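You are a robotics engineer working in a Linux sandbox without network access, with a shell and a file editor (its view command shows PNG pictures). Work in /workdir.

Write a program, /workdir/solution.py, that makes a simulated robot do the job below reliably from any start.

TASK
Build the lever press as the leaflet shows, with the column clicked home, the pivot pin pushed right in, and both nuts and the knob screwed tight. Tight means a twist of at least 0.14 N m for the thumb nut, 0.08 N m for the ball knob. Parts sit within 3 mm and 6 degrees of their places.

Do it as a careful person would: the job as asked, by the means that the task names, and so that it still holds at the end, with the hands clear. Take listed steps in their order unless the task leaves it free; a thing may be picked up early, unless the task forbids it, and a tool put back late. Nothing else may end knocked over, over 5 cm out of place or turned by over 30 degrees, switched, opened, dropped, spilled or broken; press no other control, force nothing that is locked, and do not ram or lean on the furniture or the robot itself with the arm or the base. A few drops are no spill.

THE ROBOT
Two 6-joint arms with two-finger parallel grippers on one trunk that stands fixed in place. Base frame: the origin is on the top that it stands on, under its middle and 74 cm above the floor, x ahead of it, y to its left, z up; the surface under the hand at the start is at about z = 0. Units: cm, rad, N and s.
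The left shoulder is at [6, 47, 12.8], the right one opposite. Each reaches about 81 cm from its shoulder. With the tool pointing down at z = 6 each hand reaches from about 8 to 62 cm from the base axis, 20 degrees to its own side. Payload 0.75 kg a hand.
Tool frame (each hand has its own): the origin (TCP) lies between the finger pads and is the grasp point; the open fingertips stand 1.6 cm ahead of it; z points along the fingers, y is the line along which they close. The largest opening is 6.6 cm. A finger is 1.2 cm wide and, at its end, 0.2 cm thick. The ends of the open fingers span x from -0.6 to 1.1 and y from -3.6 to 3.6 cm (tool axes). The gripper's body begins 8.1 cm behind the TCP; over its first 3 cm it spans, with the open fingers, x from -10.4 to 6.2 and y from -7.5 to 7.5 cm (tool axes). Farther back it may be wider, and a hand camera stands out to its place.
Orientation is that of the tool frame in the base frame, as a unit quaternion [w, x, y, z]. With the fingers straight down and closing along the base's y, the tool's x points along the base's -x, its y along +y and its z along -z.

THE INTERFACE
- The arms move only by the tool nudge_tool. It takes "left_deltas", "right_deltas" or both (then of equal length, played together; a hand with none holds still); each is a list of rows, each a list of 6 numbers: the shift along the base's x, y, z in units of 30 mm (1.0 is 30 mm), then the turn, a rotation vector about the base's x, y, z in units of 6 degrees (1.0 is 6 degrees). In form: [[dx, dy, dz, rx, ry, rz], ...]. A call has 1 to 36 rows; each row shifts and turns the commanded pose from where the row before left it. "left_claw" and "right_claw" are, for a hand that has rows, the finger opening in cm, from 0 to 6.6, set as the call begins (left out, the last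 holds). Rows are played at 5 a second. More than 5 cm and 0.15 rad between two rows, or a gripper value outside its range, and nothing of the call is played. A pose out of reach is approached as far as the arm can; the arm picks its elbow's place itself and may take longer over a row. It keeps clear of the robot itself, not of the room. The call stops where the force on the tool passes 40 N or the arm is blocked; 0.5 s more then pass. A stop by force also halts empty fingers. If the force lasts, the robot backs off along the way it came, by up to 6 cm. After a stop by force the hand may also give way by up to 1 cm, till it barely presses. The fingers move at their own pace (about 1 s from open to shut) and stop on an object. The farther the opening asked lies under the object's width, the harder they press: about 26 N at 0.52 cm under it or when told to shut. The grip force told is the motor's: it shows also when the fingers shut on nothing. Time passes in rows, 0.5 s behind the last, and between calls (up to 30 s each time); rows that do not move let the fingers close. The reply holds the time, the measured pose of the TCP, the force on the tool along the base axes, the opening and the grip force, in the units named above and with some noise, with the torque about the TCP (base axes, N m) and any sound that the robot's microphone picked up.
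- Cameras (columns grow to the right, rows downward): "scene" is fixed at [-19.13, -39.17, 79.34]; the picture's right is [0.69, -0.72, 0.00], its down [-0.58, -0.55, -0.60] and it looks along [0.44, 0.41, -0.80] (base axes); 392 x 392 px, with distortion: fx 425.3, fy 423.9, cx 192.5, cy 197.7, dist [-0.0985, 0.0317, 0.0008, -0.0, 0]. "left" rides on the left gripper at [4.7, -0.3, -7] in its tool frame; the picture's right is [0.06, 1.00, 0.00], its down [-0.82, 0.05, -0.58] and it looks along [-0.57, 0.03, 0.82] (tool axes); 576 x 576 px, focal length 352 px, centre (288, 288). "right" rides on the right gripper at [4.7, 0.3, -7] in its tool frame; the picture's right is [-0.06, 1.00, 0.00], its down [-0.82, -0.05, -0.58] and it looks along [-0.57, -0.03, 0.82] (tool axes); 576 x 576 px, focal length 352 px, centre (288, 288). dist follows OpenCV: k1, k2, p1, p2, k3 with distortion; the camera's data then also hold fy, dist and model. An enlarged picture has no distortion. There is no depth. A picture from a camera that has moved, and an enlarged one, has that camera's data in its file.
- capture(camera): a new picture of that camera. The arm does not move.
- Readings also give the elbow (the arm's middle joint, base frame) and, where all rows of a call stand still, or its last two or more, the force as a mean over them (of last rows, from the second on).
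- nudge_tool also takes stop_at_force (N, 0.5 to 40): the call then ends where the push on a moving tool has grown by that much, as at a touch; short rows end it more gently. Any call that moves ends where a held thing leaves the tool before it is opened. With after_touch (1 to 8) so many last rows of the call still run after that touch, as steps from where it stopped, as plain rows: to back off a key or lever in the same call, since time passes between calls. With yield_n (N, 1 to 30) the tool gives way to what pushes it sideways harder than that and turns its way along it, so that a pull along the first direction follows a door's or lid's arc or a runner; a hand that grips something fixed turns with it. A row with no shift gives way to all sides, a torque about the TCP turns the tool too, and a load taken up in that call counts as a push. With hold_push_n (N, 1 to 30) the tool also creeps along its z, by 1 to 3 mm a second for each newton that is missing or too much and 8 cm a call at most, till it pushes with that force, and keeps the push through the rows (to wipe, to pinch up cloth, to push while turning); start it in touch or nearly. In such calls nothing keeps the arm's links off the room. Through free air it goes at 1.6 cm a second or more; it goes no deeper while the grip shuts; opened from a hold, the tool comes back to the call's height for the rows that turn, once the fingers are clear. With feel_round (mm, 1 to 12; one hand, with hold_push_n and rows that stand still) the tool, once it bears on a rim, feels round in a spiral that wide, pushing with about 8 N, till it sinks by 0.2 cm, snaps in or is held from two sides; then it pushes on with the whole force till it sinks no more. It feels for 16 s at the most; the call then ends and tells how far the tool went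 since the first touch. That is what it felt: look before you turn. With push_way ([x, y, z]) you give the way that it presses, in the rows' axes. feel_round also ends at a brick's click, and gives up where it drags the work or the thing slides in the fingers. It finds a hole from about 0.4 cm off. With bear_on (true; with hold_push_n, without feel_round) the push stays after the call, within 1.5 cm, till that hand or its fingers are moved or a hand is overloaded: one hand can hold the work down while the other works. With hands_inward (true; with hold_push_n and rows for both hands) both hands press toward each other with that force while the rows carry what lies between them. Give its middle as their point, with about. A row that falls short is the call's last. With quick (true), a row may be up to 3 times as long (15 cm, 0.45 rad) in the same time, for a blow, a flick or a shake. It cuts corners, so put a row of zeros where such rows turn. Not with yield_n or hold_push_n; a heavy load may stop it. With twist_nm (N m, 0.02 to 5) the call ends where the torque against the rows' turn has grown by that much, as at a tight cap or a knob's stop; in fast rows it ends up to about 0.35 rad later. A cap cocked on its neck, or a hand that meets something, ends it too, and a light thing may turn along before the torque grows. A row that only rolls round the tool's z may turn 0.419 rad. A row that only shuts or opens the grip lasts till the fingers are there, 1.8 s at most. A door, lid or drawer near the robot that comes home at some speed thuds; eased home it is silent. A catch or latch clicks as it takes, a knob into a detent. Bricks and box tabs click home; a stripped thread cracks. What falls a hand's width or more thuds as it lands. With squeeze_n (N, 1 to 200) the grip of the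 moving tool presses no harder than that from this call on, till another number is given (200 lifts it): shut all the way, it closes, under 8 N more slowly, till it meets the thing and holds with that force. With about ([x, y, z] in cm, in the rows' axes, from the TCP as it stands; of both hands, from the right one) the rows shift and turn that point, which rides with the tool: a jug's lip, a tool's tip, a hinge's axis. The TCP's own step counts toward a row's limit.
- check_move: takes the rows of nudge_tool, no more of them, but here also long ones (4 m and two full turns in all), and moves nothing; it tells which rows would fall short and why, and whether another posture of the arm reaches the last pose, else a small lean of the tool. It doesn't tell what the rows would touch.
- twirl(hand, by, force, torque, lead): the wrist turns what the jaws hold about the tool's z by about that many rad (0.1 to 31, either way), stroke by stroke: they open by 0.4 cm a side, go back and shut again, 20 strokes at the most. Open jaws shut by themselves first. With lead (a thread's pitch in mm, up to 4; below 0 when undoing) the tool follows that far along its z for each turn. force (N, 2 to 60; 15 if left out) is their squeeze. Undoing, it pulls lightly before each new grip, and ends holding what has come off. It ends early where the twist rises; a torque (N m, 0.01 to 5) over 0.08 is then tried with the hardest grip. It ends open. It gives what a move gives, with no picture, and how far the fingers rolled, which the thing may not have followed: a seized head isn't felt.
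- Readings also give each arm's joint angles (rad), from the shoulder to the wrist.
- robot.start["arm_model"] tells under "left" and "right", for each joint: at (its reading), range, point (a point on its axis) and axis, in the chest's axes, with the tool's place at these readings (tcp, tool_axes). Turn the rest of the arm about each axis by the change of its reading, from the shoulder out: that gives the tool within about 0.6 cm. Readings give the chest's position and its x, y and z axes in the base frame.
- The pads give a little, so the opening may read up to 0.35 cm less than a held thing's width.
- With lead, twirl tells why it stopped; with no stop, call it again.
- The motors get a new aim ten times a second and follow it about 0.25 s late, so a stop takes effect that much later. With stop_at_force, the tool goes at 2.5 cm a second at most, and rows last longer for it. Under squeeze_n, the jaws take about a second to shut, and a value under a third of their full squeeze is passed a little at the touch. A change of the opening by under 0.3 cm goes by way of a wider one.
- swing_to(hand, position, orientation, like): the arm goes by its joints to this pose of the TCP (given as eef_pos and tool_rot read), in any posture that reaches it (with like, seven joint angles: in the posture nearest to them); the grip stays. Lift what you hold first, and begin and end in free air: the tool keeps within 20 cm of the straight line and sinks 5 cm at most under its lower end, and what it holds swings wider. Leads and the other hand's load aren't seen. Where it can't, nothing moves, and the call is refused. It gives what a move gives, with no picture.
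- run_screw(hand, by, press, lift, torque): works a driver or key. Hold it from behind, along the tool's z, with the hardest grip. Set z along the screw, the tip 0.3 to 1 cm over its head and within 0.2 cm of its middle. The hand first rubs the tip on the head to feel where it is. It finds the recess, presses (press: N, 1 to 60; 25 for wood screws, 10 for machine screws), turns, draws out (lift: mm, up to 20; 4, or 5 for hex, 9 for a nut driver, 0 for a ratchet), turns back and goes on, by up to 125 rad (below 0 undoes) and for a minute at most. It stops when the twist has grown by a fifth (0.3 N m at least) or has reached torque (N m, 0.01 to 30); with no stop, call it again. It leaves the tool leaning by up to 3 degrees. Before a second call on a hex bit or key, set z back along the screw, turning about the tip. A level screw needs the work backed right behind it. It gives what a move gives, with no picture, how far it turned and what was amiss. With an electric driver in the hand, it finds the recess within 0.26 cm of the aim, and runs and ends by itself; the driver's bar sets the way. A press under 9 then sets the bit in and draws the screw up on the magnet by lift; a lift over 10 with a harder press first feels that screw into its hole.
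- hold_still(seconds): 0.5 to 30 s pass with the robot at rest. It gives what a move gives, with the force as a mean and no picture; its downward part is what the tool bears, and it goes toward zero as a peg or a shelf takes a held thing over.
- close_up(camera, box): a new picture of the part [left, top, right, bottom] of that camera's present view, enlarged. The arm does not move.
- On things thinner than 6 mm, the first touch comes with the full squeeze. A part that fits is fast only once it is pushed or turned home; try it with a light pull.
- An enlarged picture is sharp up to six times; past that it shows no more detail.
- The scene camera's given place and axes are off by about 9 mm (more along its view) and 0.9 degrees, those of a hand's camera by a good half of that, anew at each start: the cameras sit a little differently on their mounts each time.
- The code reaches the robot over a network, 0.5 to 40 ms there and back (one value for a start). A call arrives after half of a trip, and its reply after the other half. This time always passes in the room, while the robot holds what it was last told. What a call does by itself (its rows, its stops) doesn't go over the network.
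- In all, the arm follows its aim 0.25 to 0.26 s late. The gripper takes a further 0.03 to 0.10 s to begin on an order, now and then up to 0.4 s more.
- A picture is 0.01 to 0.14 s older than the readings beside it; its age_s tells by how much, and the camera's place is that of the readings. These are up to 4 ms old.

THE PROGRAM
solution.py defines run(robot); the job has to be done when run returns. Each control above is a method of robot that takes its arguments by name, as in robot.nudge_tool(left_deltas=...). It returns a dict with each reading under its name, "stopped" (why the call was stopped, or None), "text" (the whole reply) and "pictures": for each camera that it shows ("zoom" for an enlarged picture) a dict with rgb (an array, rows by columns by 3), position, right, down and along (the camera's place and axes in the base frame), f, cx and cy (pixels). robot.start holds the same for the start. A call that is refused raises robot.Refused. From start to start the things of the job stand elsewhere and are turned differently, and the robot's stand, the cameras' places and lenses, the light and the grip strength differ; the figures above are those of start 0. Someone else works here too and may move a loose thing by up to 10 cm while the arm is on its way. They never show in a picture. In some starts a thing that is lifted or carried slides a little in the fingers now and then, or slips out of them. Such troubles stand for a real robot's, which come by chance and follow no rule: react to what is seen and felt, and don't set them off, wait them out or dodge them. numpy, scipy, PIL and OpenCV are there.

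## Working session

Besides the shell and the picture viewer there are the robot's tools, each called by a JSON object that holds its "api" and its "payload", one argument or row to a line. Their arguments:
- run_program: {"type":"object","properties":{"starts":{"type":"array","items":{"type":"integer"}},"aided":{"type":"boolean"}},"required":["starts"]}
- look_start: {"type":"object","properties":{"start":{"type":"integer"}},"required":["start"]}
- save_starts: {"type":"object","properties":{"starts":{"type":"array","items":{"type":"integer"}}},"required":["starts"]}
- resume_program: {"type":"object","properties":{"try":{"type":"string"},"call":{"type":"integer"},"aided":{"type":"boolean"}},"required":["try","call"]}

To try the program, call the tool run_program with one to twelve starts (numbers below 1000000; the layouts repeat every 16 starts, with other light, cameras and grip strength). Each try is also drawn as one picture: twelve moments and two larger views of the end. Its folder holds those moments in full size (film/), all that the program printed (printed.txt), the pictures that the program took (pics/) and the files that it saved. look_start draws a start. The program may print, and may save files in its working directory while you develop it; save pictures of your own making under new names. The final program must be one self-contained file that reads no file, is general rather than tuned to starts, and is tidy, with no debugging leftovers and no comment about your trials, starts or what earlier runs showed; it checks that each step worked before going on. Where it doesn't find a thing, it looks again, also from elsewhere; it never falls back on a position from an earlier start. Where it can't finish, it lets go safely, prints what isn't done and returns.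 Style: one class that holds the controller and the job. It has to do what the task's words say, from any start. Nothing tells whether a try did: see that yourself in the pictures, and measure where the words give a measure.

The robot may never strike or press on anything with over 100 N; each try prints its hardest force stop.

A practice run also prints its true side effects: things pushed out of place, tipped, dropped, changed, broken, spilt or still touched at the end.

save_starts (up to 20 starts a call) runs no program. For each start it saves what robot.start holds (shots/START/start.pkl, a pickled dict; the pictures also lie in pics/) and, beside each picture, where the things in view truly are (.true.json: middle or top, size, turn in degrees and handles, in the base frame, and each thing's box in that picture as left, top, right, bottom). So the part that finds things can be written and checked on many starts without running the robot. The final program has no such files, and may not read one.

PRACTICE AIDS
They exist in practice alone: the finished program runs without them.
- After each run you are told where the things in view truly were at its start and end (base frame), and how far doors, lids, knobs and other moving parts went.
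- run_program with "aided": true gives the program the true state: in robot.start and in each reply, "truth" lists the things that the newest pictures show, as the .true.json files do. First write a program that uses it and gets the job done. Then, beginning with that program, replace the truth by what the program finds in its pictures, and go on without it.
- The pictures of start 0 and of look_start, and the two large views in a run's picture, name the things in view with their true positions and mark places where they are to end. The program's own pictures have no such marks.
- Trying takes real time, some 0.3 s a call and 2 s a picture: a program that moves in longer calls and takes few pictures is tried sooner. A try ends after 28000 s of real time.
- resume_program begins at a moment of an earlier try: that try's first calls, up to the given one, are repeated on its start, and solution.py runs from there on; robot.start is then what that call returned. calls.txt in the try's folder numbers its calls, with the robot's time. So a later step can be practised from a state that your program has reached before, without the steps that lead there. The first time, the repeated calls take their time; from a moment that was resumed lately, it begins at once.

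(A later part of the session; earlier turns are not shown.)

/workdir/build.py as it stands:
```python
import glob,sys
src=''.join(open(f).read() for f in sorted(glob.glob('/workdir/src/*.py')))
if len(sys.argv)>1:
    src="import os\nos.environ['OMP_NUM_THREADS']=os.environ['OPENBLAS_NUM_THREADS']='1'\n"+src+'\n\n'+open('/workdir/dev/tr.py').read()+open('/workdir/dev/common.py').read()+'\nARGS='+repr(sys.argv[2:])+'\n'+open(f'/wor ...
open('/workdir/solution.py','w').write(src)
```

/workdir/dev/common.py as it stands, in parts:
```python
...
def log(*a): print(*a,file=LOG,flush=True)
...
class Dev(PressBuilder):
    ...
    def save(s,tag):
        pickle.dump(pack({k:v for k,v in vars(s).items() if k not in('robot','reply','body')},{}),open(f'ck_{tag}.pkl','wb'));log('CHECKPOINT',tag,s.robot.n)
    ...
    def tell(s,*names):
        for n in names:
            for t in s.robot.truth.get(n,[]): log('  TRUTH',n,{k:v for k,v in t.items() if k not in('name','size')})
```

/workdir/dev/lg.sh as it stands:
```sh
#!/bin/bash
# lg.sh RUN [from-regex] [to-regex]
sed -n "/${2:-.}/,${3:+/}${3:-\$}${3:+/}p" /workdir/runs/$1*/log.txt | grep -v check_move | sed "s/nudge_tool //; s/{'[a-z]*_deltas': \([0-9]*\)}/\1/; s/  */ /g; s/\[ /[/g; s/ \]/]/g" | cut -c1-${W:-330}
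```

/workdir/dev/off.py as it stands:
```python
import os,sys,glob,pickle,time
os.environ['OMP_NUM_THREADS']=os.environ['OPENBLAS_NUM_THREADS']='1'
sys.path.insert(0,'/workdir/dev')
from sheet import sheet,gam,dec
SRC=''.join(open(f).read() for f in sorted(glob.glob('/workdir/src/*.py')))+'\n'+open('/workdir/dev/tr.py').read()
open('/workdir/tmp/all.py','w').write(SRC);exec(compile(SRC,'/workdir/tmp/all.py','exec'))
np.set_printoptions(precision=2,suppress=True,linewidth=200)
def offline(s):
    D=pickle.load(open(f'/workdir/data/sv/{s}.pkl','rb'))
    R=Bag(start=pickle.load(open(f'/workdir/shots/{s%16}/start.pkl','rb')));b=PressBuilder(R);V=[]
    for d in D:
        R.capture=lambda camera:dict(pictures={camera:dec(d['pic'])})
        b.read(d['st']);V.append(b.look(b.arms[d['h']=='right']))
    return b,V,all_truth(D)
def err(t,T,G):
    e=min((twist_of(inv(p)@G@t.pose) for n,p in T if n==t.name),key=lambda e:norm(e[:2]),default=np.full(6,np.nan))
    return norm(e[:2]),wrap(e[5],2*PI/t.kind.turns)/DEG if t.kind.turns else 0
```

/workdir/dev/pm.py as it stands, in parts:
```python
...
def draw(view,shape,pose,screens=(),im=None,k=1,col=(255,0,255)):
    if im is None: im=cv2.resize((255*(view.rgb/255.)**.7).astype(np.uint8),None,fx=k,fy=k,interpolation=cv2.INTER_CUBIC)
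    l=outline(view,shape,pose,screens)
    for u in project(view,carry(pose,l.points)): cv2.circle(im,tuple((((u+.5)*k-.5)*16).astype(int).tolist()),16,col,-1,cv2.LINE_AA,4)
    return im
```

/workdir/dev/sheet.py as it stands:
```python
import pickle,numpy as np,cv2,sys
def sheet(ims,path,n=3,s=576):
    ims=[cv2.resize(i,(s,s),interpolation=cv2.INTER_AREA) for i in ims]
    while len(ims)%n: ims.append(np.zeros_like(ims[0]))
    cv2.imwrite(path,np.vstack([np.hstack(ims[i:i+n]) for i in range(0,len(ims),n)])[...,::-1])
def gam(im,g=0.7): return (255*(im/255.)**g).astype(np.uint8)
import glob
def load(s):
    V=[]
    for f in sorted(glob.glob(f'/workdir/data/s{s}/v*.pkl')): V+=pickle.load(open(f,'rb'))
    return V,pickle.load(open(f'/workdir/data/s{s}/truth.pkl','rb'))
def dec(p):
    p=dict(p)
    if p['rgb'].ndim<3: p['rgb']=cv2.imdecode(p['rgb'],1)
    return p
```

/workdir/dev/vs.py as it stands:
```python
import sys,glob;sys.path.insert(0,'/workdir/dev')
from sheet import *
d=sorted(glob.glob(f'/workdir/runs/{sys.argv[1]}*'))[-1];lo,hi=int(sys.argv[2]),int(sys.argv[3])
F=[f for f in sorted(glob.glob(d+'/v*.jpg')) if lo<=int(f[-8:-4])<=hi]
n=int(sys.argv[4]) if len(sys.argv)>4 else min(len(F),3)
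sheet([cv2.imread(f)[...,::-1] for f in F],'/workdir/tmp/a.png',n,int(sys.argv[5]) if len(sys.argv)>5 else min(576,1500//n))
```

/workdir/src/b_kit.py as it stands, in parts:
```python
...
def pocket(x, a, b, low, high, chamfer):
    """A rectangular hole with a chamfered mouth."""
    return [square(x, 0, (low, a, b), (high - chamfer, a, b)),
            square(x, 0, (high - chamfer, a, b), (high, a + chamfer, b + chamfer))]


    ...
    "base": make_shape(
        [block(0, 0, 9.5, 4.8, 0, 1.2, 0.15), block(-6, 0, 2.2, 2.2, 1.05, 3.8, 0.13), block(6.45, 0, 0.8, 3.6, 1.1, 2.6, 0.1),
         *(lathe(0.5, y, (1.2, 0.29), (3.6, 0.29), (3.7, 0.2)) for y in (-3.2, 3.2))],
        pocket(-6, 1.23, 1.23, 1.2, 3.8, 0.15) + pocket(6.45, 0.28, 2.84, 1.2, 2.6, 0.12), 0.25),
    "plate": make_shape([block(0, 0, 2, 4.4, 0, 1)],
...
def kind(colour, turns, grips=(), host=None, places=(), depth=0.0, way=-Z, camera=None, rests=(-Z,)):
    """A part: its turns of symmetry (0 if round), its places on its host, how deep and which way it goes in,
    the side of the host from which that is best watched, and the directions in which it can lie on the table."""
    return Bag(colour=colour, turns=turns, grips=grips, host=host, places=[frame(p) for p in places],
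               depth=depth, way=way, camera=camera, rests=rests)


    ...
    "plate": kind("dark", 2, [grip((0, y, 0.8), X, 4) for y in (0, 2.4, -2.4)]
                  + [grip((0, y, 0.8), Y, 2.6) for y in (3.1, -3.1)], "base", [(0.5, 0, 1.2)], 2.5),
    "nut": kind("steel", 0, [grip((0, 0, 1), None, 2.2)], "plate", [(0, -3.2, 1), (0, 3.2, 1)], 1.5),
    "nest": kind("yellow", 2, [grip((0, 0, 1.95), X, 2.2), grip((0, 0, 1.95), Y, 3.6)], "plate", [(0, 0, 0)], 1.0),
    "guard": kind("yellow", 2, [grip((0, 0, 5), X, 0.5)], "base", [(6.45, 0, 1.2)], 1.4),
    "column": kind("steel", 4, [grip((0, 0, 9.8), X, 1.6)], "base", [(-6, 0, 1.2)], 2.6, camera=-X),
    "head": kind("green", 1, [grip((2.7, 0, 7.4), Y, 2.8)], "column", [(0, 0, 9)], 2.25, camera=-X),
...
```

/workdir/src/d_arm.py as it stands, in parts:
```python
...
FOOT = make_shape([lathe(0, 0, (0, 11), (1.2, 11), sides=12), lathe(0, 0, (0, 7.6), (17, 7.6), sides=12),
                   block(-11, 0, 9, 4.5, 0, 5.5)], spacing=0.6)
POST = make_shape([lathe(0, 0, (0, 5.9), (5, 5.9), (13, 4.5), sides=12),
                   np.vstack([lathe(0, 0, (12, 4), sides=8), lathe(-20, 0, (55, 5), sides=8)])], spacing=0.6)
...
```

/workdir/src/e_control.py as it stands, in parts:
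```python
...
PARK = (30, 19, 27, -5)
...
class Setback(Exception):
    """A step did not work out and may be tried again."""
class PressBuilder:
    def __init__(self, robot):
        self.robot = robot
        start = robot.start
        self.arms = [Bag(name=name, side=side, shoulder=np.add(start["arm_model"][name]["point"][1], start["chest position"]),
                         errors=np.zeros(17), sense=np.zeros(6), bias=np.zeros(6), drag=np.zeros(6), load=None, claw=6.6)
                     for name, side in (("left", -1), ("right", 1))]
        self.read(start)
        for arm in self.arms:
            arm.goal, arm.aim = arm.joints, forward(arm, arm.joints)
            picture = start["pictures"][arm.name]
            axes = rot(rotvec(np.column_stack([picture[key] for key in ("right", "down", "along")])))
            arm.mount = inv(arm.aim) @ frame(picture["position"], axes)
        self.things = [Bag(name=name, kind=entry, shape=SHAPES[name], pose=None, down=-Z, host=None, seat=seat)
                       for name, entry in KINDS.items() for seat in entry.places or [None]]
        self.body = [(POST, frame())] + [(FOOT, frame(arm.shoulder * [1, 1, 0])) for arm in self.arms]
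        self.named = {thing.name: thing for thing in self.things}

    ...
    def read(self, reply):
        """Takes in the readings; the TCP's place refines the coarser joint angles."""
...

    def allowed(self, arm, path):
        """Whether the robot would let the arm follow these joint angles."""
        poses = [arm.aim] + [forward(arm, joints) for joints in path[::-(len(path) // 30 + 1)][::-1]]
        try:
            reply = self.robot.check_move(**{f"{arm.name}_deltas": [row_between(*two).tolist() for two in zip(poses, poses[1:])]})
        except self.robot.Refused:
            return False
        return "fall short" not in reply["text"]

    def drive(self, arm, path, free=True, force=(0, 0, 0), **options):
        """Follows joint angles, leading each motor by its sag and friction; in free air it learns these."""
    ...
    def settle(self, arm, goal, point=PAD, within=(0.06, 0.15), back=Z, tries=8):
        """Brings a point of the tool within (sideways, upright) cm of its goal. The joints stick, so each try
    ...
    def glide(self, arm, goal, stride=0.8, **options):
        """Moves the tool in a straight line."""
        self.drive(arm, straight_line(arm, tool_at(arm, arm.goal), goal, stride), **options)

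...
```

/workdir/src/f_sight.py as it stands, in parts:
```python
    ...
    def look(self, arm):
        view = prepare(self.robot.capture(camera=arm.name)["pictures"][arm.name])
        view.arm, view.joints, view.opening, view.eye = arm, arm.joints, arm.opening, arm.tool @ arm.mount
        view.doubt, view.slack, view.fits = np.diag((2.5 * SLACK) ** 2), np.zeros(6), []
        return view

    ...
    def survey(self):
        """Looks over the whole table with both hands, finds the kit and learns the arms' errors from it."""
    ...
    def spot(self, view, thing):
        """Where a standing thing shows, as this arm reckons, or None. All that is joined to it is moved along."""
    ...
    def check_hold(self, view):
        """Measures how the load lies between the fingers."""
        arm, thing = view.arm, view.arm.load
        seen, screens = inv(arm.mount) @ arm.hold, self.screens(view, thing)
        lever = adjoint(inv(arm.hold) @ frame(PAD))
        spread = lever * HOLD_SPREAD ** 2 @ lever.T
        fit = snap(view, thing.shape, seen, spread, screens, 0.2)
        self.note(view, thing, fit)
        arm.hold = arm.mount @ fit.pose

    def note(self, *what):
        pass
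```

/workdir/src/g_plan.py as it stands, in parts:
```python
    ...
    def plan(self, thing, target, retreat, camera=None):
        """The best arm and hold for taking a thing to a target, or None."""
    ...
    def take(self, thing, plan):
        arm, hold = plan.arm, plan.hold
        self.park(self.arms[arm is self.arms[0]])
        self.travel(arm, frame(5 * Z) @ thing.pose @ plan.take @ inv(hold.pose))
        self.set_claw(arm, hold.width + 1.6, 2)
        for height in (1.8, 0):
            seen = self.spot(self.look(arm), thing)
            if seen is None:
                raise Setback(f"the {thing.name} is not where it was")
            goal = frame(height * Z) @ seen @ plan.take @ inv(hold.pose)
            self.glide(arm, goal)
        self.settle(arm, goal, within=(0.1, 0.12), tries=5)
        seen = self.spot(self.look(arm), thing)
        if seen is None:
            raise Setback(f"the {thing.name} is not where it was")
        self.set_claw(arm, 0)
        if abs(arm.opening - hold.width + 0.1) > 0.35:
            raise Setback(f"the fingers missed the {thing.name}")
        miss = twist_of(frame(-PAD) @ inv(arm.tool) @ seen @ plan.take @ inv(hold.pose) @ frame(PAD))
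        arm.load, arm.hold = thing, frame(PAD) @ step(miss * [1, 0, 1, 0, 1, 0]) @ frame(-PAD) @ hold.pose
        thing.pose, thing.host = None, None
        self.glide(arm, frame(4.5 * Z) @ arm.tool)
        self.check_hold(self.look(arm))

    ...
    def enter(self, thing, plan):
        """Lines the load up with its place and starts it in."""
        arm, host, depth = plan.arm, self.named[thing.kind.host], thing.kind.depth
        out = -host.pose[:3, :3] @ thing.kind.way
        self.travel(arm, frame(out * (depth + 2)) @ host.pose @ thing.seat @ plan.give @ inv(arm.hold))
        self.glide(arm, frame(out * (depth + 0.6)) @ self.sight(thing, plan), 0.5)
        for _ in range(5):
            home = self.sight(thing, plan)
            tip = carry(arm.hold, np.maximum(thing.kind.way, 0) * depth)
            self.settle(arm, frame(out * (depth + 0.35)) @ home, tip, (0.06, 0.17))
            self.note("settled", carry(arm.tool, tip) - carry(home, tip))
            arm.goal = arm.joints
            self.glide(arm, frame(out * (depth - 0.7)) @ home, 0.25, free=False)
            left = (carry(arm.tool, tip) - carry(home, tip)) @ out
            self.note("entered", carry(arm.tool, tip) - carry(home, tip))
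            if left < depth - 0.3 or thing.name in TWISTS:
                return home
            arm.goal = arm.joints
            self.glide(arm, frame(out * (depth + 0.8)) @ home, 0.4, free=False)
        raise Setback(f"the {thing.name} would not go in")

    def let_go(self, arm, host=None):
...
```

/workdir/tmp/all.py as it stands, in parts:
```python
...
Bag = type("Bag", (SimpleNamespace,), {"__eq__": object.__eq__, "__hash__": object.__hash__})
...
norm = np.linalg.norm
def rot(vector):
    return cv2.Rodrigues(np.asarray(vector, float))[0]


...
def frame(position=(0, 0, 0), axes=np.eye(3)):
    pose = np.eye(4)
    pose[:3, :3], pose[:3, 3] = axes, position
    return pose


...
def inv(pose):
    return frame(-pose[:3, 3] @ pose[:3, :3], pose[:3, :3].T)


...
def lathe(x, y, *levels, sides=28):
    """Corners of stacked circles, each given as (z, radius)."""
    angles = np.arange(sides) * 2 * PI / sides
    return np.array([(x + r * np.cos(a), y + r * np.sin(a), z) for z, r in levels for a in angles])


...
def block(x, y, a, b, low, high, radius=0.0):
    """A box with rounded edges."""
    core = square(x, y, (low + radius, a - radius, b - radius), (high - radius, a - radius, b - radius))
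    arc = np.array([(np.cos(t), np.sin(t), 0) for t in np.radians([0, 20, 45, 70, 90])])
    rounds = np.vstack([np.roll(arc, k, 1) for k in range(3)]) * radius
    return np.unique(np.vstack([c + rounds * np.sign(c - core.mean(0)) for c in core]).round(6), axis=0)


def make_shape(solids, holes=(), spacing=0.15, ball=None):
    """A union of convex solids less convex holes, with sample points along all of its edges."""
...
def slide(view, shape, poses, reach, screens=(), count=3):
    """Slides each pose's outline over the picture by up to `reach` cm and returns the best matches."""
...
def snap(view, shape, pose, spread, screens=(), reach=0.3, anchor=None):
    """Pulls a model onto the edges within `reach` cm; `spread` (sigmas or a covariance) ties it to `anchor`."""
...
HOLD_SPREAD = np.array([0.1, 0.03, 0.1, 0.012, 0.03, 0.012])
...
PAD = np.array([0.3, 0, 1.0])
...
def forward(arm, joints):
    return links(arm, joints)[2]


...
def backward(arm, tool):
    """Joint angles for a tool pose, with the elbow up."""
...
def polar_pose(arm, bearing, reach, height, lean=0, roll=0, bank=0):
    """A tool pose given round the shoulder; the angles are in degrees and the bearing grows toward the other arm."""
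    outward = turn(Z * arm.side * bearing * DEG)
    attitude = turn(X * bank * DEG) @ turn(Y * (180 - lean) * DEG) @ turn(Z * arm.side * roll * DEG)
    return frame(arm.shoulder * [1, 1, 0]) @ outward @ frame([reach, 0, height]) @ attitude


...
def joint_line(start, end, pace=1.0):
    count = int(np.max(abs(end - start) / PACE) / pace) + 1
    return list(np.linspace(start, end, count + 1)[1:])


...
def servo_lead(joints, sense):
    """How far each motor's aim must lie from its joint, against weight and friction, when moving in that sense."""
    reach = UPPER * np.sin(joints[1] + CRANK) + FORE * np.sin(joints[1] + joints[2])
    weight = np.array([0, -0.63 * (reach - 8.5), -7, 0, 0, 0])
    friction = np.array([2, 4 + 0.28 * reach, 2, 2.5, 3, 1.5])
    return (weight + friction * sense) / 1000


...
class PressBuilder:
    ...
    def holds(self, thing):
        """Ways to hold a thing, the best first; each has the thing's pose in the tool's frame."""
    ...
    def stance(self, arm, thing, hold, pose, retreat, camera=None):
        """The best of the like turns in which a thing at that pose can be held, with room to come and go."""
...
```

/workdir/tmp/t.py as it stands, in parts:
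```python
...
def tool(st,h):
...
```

```bash
cd /workdir && python3 - <<'E'
s=open('/workdir/src/b_kit.py').read()
s=s.replace("block(0, 0, 9.5, 4.8, 0, 1.2, 0.15), block(-6, 0, 2.2, 2.2, 1.05, 3.8, 0.13), block(6.45, 0, 0.8, 3.6, 1.1, 2.6, 0.1)","block(0, 0, 9.5, 4.8, 0, 1.4, 0.3), block(-6, 0, 2.2, 2.2, 1.25, 3.8, 0.13), block(6.45, 0, 0.8, 3.6, 1.3, 2.75, 0.1)")
s=s.replace("pocket(-6, 1.23, 1.23, 1.2, 3.8, 0.15) + pocket(6.45, 0.28, 2.84, 1.2, 2.6, 0.12)","pocket(-6, 1.22, 1.22, 1.4, 3.8, 0.16) + pocket(6.45, 0.27, 2.83, 1.4, 2.75, 0.13)")
s=s.replace("[(0.5, 0, 1.2)], 2.5","[(0.5, 0, 1.4)], 2.3").replace("[(6.45, 0, 1.2)]","[(6.45, 0, 1.4)]").replace("[(-6, 0, 1.2)], 2.6","[(-6, 0, 1.4)], 2.4").replace("(0, 3.2, 1)], 1.5","(0, 3.2, 1)], 1.3")
open('/workdir/src/b_kit.py','w').write(s)
s=open('/workdir/src/e_control.py').read()
s=s.replace("    def allowed(",'''    def restart(self, arm):
        """Sets the motors' aim anew, where it is not known; the hand stays about where it is."""
        arm.goal, arm.sense = arm.joints, np.zeros(6)
        arm.aim = forward(arm, arm.joints + servo_lead(arm.joints, arm.sense) + arm.bias)
        quaternion = np.roll(Rotation.from_matrix(arm.aim[:3, :3]).as_quat(), 1)
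        self.read(self.robot.swing_to(hand=arm.name, position=arm.aim[:3, 3].tolist(), orientation=quaternion.tolist()))

    def allowed(''')
open('/workdir/src/e_control.py','w').write(s)
s=open('/workdir/src/f_sight.py').read()
s=s.replace("""        for arm in self.arms:
            self.drive(arm, joint_line(arm.goal, backward(arm, polar_pose(arm, *PARK))))
""","""        for arm in self.arms:
            self.drive(arm, joint_line(arm.goal, backward(arm, polar_pose(arm, *PARK))), free=False)
            self.restart(arm)
""")
s=s.replace("""        fit = snap(view, thing.shape, seen, spread, screens, 0.2)
""","""        fit = snap(view, thing.shape, seen, spread, screens, 0.2)
        if fit.score < 0.62:
            pivoted = [inv(arm.mount) @ frame(PAD, rot(Y * angle)) @ frame(-PAD) @ arm.hold for angle in np.arange(-0.9, 1, 0.1)]
            for start in slide(view, thing.shape, pivoted, 0.8, screens, 4):
                other = snap(view, thing.shape, start, lever * (HOLD_SPREAD * [5, 1, 5, 2, 3, 2]) ** 2 @ lever.T, screens, 0.3,
                             min(pivoted, key=lambda pose: norm(pose[:3, :3] - start[:3, :3])))
                fit = other if other.score > fit.score + 0.05 else fit
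""")
open('/workdir/src/f_sight.py','w').write(s)
s=open('/workdir/src/g_plan.py').read()
s=s.replace("""        for height in (1.8, 0):
            seen = self.spot(self.look(arm), thing)
            if seen is None:
                raise Setback(f"the {thing.name} is not where it was")
            goal = frame(height * Z) @ seen @ plan.take @ inv(hold.pose)
            self.glide(arm, goal)
        self.settle(arm, goal, within=(0.1, 0.12), tries=5)
""","""        for height in (2.5, 1.2):
            seen = self.spot(self.look(arm), thing)
            if seen is None:
                raise Setback(f"the {thing.name} is not where it was")
            goal = seen @ plan.take @ inv(hold.pose)
            self.glide(arm, frame(height * Z) @ goal, 0.6)
        self.settle(arm, frame(height * Z) @ goal, within=(0.1, 0.15), tries=5)
        self.glide(arm, goal, 0.4, free=False)
""")
s=s.replace("""            arm.goal = arm.joints
            self.glide(arm, frame(out * (depth - 0.7))""","""            self.glide(arm, frame(out * (depth - 0.7))""").replace("tip, (0.06, 0.17))","tip, (0.05, 0.17), out)")
open('/workdir/src/g_plan.py','w').write(s)
E
cat > dev/t1.py <<'E'
def run(robot):
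    b=Dev(robot);b.survey();b.save('survey')
    for t in b.things[1:3]:
        host=b.named[t.kind.host];R=host.pose[:3,:3];log('=====',t.name)
        p=b.plan(t,host.pose@t.seat,-R@t.kind.way*(t.kind.depth+.3),None if t.kind.camera is None else R@t.kind.camera);a=p.arm;log(a.name,p.cost,p.hold.cost,a.bias*1000)
        b.take(t,p);home=b.enter(t,p);b.look(a);b.tell(t.name)
        if t.name=='nut':
            b.home=home;b.save('nut');log(a.joints);b.robot.twirl(hand=a.name,by=6.3,force=15,torque=.2,lead=1.0);b.look(a);b.tell('nut');break
        b.glide(a,frame(-.4*Z)@home,.4,free=False);log('left',a.tool[:3,3]-home[:3,3]);b.let_go(a,host);b.spot(b.look(a),t);b.tell(t.name,'base')
E
python3 build.py t1
```

```text
(no output)
```

{"api": "run_program", "payload": {
  "starts": [8],
  "aided": true
}}

```text
start 8: the program crashed; ended at 95 s after 54 calls; force stops 0; side effects: none; picture: runs/025_start8/film.png
truly, at the start (base frame, cm): press base middle [24.8, -3.5, 1.9], turned -140.0 degrees; die plate middle [2.9, 8.7, 0.5], turned -82.0 degrees; brass nest middle [25.8, 11.7, 1.2], turned -42.0 degrees; press head middle [44.5, 26.4, 4.4], turned 67.0 degrees; guide bush middle [40.8, -33.6, 1.9], turned 152.0 degrees; return spring middle [39.8, -29.2, 1.1], turned 167.0 degrees; steel ram middle [34.4, -18.3, 5.2], turned -84.0 degrees; finger guard middle [34.9, -23.4, 3.4], turned -84.0 degrees; red lever middle [21.9, -23.7, 1.6], turned -136.0 degrees; pivot pin middle [8.7, -30.2, 0.9], turned -73.0 degrees; thumb nut middle [12.2, 30.8, 0.7], turned -29.0 degrees; thumb nut middle [8.8, 35.6, 0.7], turned -19.0 degrees; square column middle [27.2, 21.6, 5.6], turned -48.0 degrees; ball knob middle [22.4, -36.2, 1.4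], turned 164.0 degrees; wooden holder middle [34.7, -20.9, 1.5], turned -84.0 degrees; leaflet middle [55.1, -4.5, 13.3], turned -89.0 degrees
truly, at the end (base frame, cm): press base middle [24.8, -3.5, 1.9], turned -140.0 degrees; die plate middle [2.9, 8.7, 0.5], turned -82.0 degrees; brass nest middle [25.8, 11.7, 1.2], turned -42.0 degrees; press head middle [44.5, 26.4, 4.4], turned 67.0 degrees; guide bush middle [40.8, -33.6, 1.9], turned 152.0 degrees; return spring middle [39.8, -29.2, 1.1], turned 167.0 degrees; steel ram middle [34.4, -18.3, 5.2], turned -84.0 degrees; finger guard middle [34.9, -23.4, 3.4], turned -84.0 degrees; red lever middle [21.9, -23.7, 1.6], turned -136.0 degrees; pivot pin middle [8.7, -30.2, 0.9], turned -73.0 degrees; thumb nut middle [12.2, 30.8, 0.7], turned -29.0 degrees; thumb nut middle [8.8, 35.6, 0.7], turned -19.0 degrees; square column middle [27.2, 21.6, 5.6], turned -48.0 degrees; ball knob middle [22.4, -36.2, 1.4], turned 164.0 degrees; wooden holder middle [34.7, -20.9, 1.5], turned -84.0 degrees
Traceback (most recent call last):
  File "solution.py", line 1277, in run
    p=b.plan(t,host.pose@t.seat,-R@t.kind.way*(t.kind.depth+.3),None if t.kind.camera is None else R@t.kind.camera);a=p.arm;log(a.name,p.cost,p.hold.cost,a.bias*1000)
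                                                                                                                      ^^^^^
AttributeError: 'NoneType' object has no attribute 'arm'
```

```bash
cd /workdir && dev/lg.sh 025 CHECKP; python3 dev/vs.py 025 0 999 5
```

```text
CHECKPOINT survey 48
===== plateTraceback (most recent call last):
  File "/workdir/dev/vs.py", line 6, in <module>
    sheet([cv2.imread(f)[...,::-1] for f in F],'/workdir/tmp/a.png',n,int(sys.argv[5]) if len(sys.argv)>5 else min(576,1500//n))
    ~~~~~^^^^^^^^^^^^^^^^^^^^^^^^^^^^^^^^^^^^^^^^^^^^^^^^^^^^^^^^^^^^^^^^^^^^^^^^^^^^^^^^^^^^^^^^^^^^^^^^^^^^^^^^^^^^^^^^^^^^^^^
  File "/workdir/dev/sheet.py", line 5, in sheet
    cv2.imwrite(path,np.vstack([np.hstack(ims[i:i+n]) for i in range(0,len(ims),n)])[...,::-1])
                     ~~~~~~~~~^^^^^^^^^^^^^^^^^^^^^^^^^^^^^^^^^^^^^^^^^^^^^^^^^^^^^^
    return _nx.concatenate(arrs, 0, dtype=dtype, casting=casting)
           ~~~~~~~~~~~~~~~^^^^^^^^^^^^^^^^^^^^^^^^^^^^^^^^^^^^^^^
ValueError: need at least one array to concatenate
```

```bash
cd /workdir && cat >> dev/off.py <<'E'
def solved(s):
    b,V,T=offline(s);it=iter(V);b.look=lambda a:next(it);b.drive=b.restart=lambda *a,**k:None;b.survey();return b,V,T
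def ck(run,tag):
    import __main__;cwd=os.getcwd();os.chdir('/workdir/tmp');exec(open('/workdir/dev/common.py').read(),vars(__main__));os.chdir(cwd)
    b=__main__.Dev(Bag(start=None,Refused=KeyError),run,tag);b.allowed=lambda *a:True;return b
E
cat > /tmp/b.py <<'E'
exec(open('/workdir/dev/off.py').read())
b,V,T=solved(8);ims=[]
for t in b.things: print(t.name,'%.2f'%getattr(t,'score',0),None if t.pose is None else '%.2f %.1f'%err(t,T,dict(T)['base']@inv(b.named['base'].pose)),end='; ')
for i in (1,3,5,12,14,16,4,15):
    v=V[i];im=None
    for s,p in b.body: im=draw(v,s,inv(v.eye)@p,(),im)
    ims.append(im)
sheet(ims,'tmp/a.png',4,450)
E
python3 /tmp/b.py
```

```text
base 0.69 0.00 0.0; plate 0.74 0.04 -0.1; nut 0.66 0.20 0.0; nut 0.71 0.09 0.0; nest 0.76 0.07 -0.1; guard 0.00 0.24 -0.1; column 0.63 0.08 0.8; head 0.73 0.20 -0.1; bush 0.64 0.21 0.0; spring 0.56 0.20 0.0; ram 0.00 0.19 0.0; lever 0.77 0.14 0.4; pin 0.65 0.19 -0.8; knob 0.67 0.15 0.0; holder 0.65 0.10 -0.2; leaflet 0.00 0.56 -0.7; 
```

View /workdir/tmp/a.png

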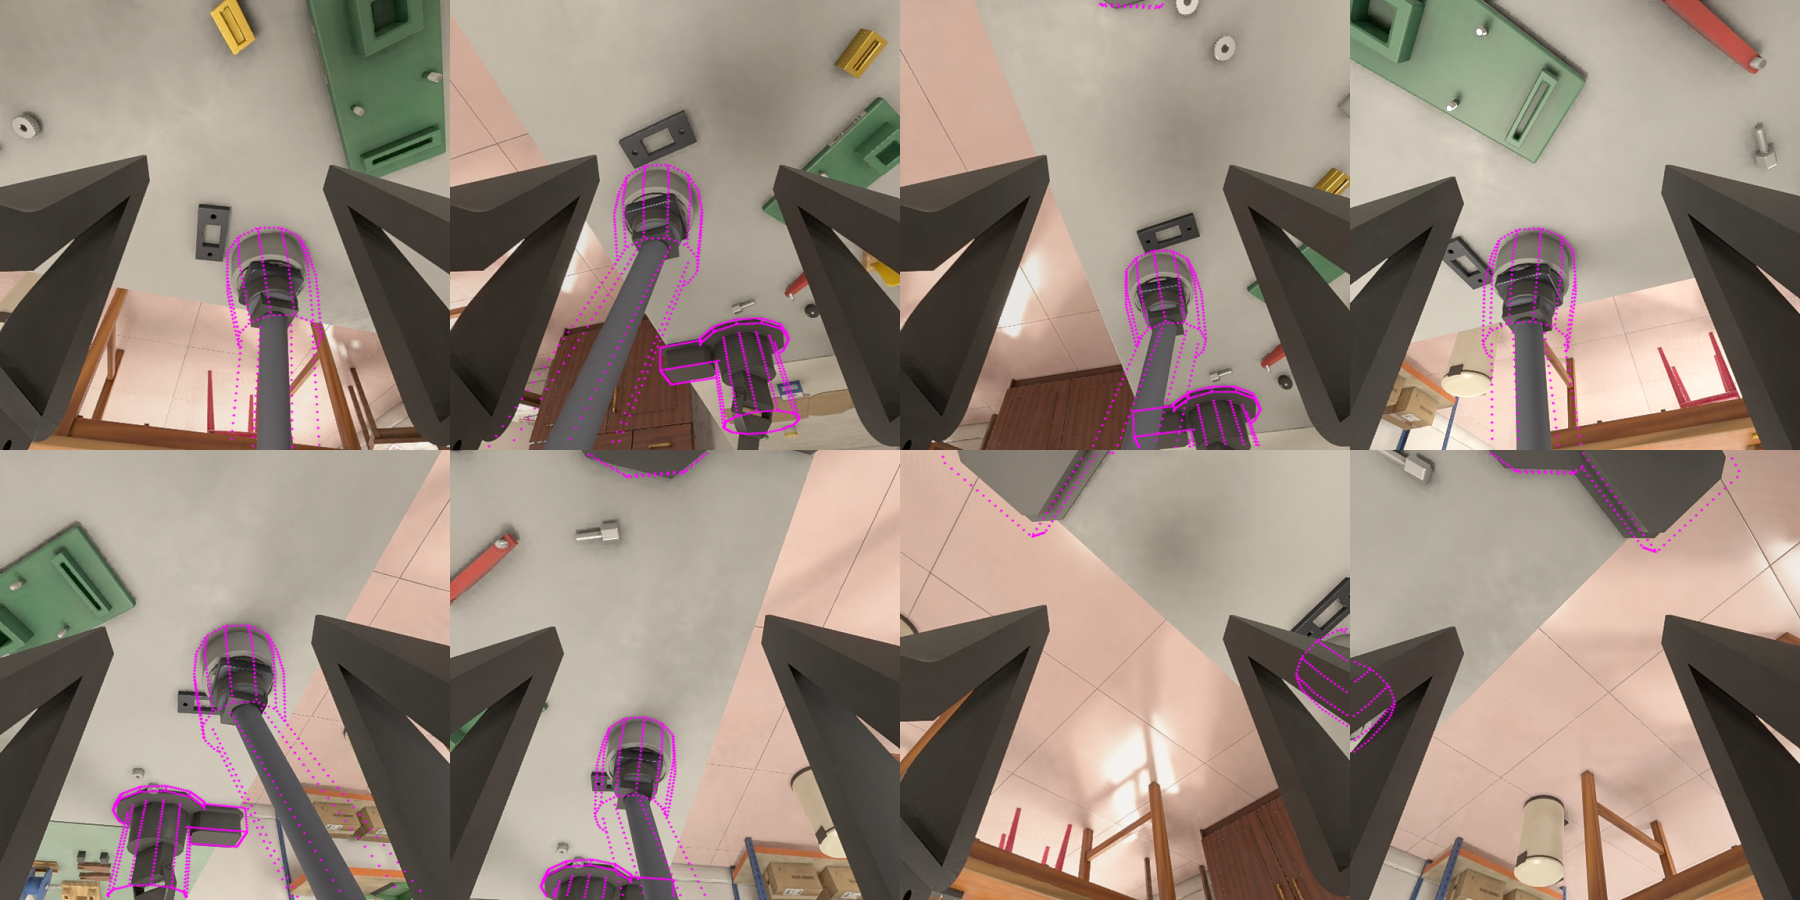

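```bash
cd /workdir && python3 - <<'E'
s=open('/workdir/src/d_arm.py').read()
a=s.index("POST =");b=s.index("TABLE =")
s=s[:a]+'''POST = make_shape([lathe(0, 0, (0, 5.6), (4.2, 5.6), (8, 4), (11.5, 3), sides=12),
                   np.vstack([lathe(0, 0, (11, 2.3), sides=8), lathe(-20, 0, (55, 2.5), sides=8)])], spacing=0.5)
'''+s[b:]
s=s.replace("block(-11, 0, 9, 4.5, 0, 5.5)","block(-10.5, 0, 9, 4, 0, 5.2)")
open('/workdir/src/d_arm.py','w').write(s)
E
cat > /tmp/b.py <<'E'
exec(open('/workdir/dev/off.py').read())
b,V,T=solved(8);ims=[]
for i in (1,3,12,14):
    v=V[i];ims.append(draw(v,POST,inv(v.eye))[200:500,100:400] if i!=1 else draw(v,POST,inv(v.eye))[250:550,200:500])
sheet(ims,'tmp/a.png',4,360)
b=ck('025','survey');t=b.named['plate']
for a in b.arms: print([(round(h.cost,1),round(b.stance(a,t,h,t.pose,3*Z).cost,1)) for h in b.holds(t) if b.stance(a,t,h,t.pose,3*Z).cost<99])
E
python3 /tmp/b.py | sed 's/np.float64//g'
```

```text
[((4.1), (1.4)), ((4.6), (2.7)), ((4.6), (1.3)), ((4.7), (2.9)), ((5.1), (1.3)), ((5.6), (2.1)), ((5.7), (1.3)), ((8.7), (2.3))]
[((4.0), (2.7))]
```

View /workdir/tmp/a.png

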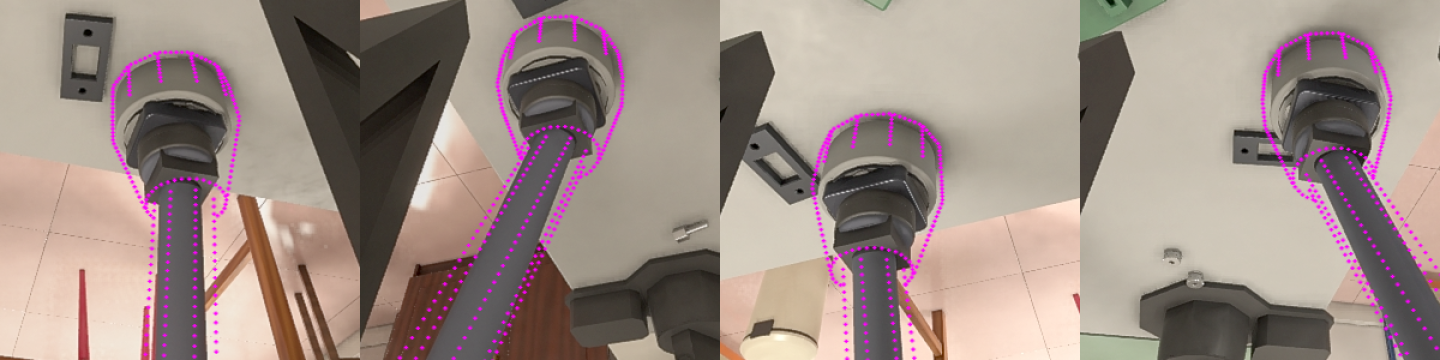

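```bash
cd /workdir && ls && wc -l src/*.py dev/*.py
```

```text
build.py
data
dev
pics
runs
shots
solution.py
src
start0
tmp
   183 src/a_geom.py
    97 src/b_kit.py
   241 src/c_vision.py
   148 src/d_arm.py
   149 src/e_control.py
   250 src/f_sight.py
   121 src/g_plan.py
    18 dev/arms.py
    38 dev/cal1.py
    34 dev/cal2.py
    27 dev/cal3.py
    57 dev/common.py
    32 dev/ctl1.py
     9 dev/ctl2.py
    15 dev/ctl3.py
    37 dev/ctl4.py
     7 dev/ctl5.py
    13 dev/ctl6.py
    25 dev/ctl7.py
     9 dev/lay.py
    15 dev/layouts.py
    55 dev/lib0.py
    18 dev/m1.py
    12 dev/m2.py
    94 dev/metro.py
    22 dev/off.py
    60 dev/pm.py
    15 dev/sheet.py
    20 dev/sv.py
     9 dev/t1.py
    15 dev/t2.py
    22 dev/t_ctl.py
    16 dev/t_ctl2.py
    20 dev/tr.py
     6 dev/vs.py
  1909 total
```

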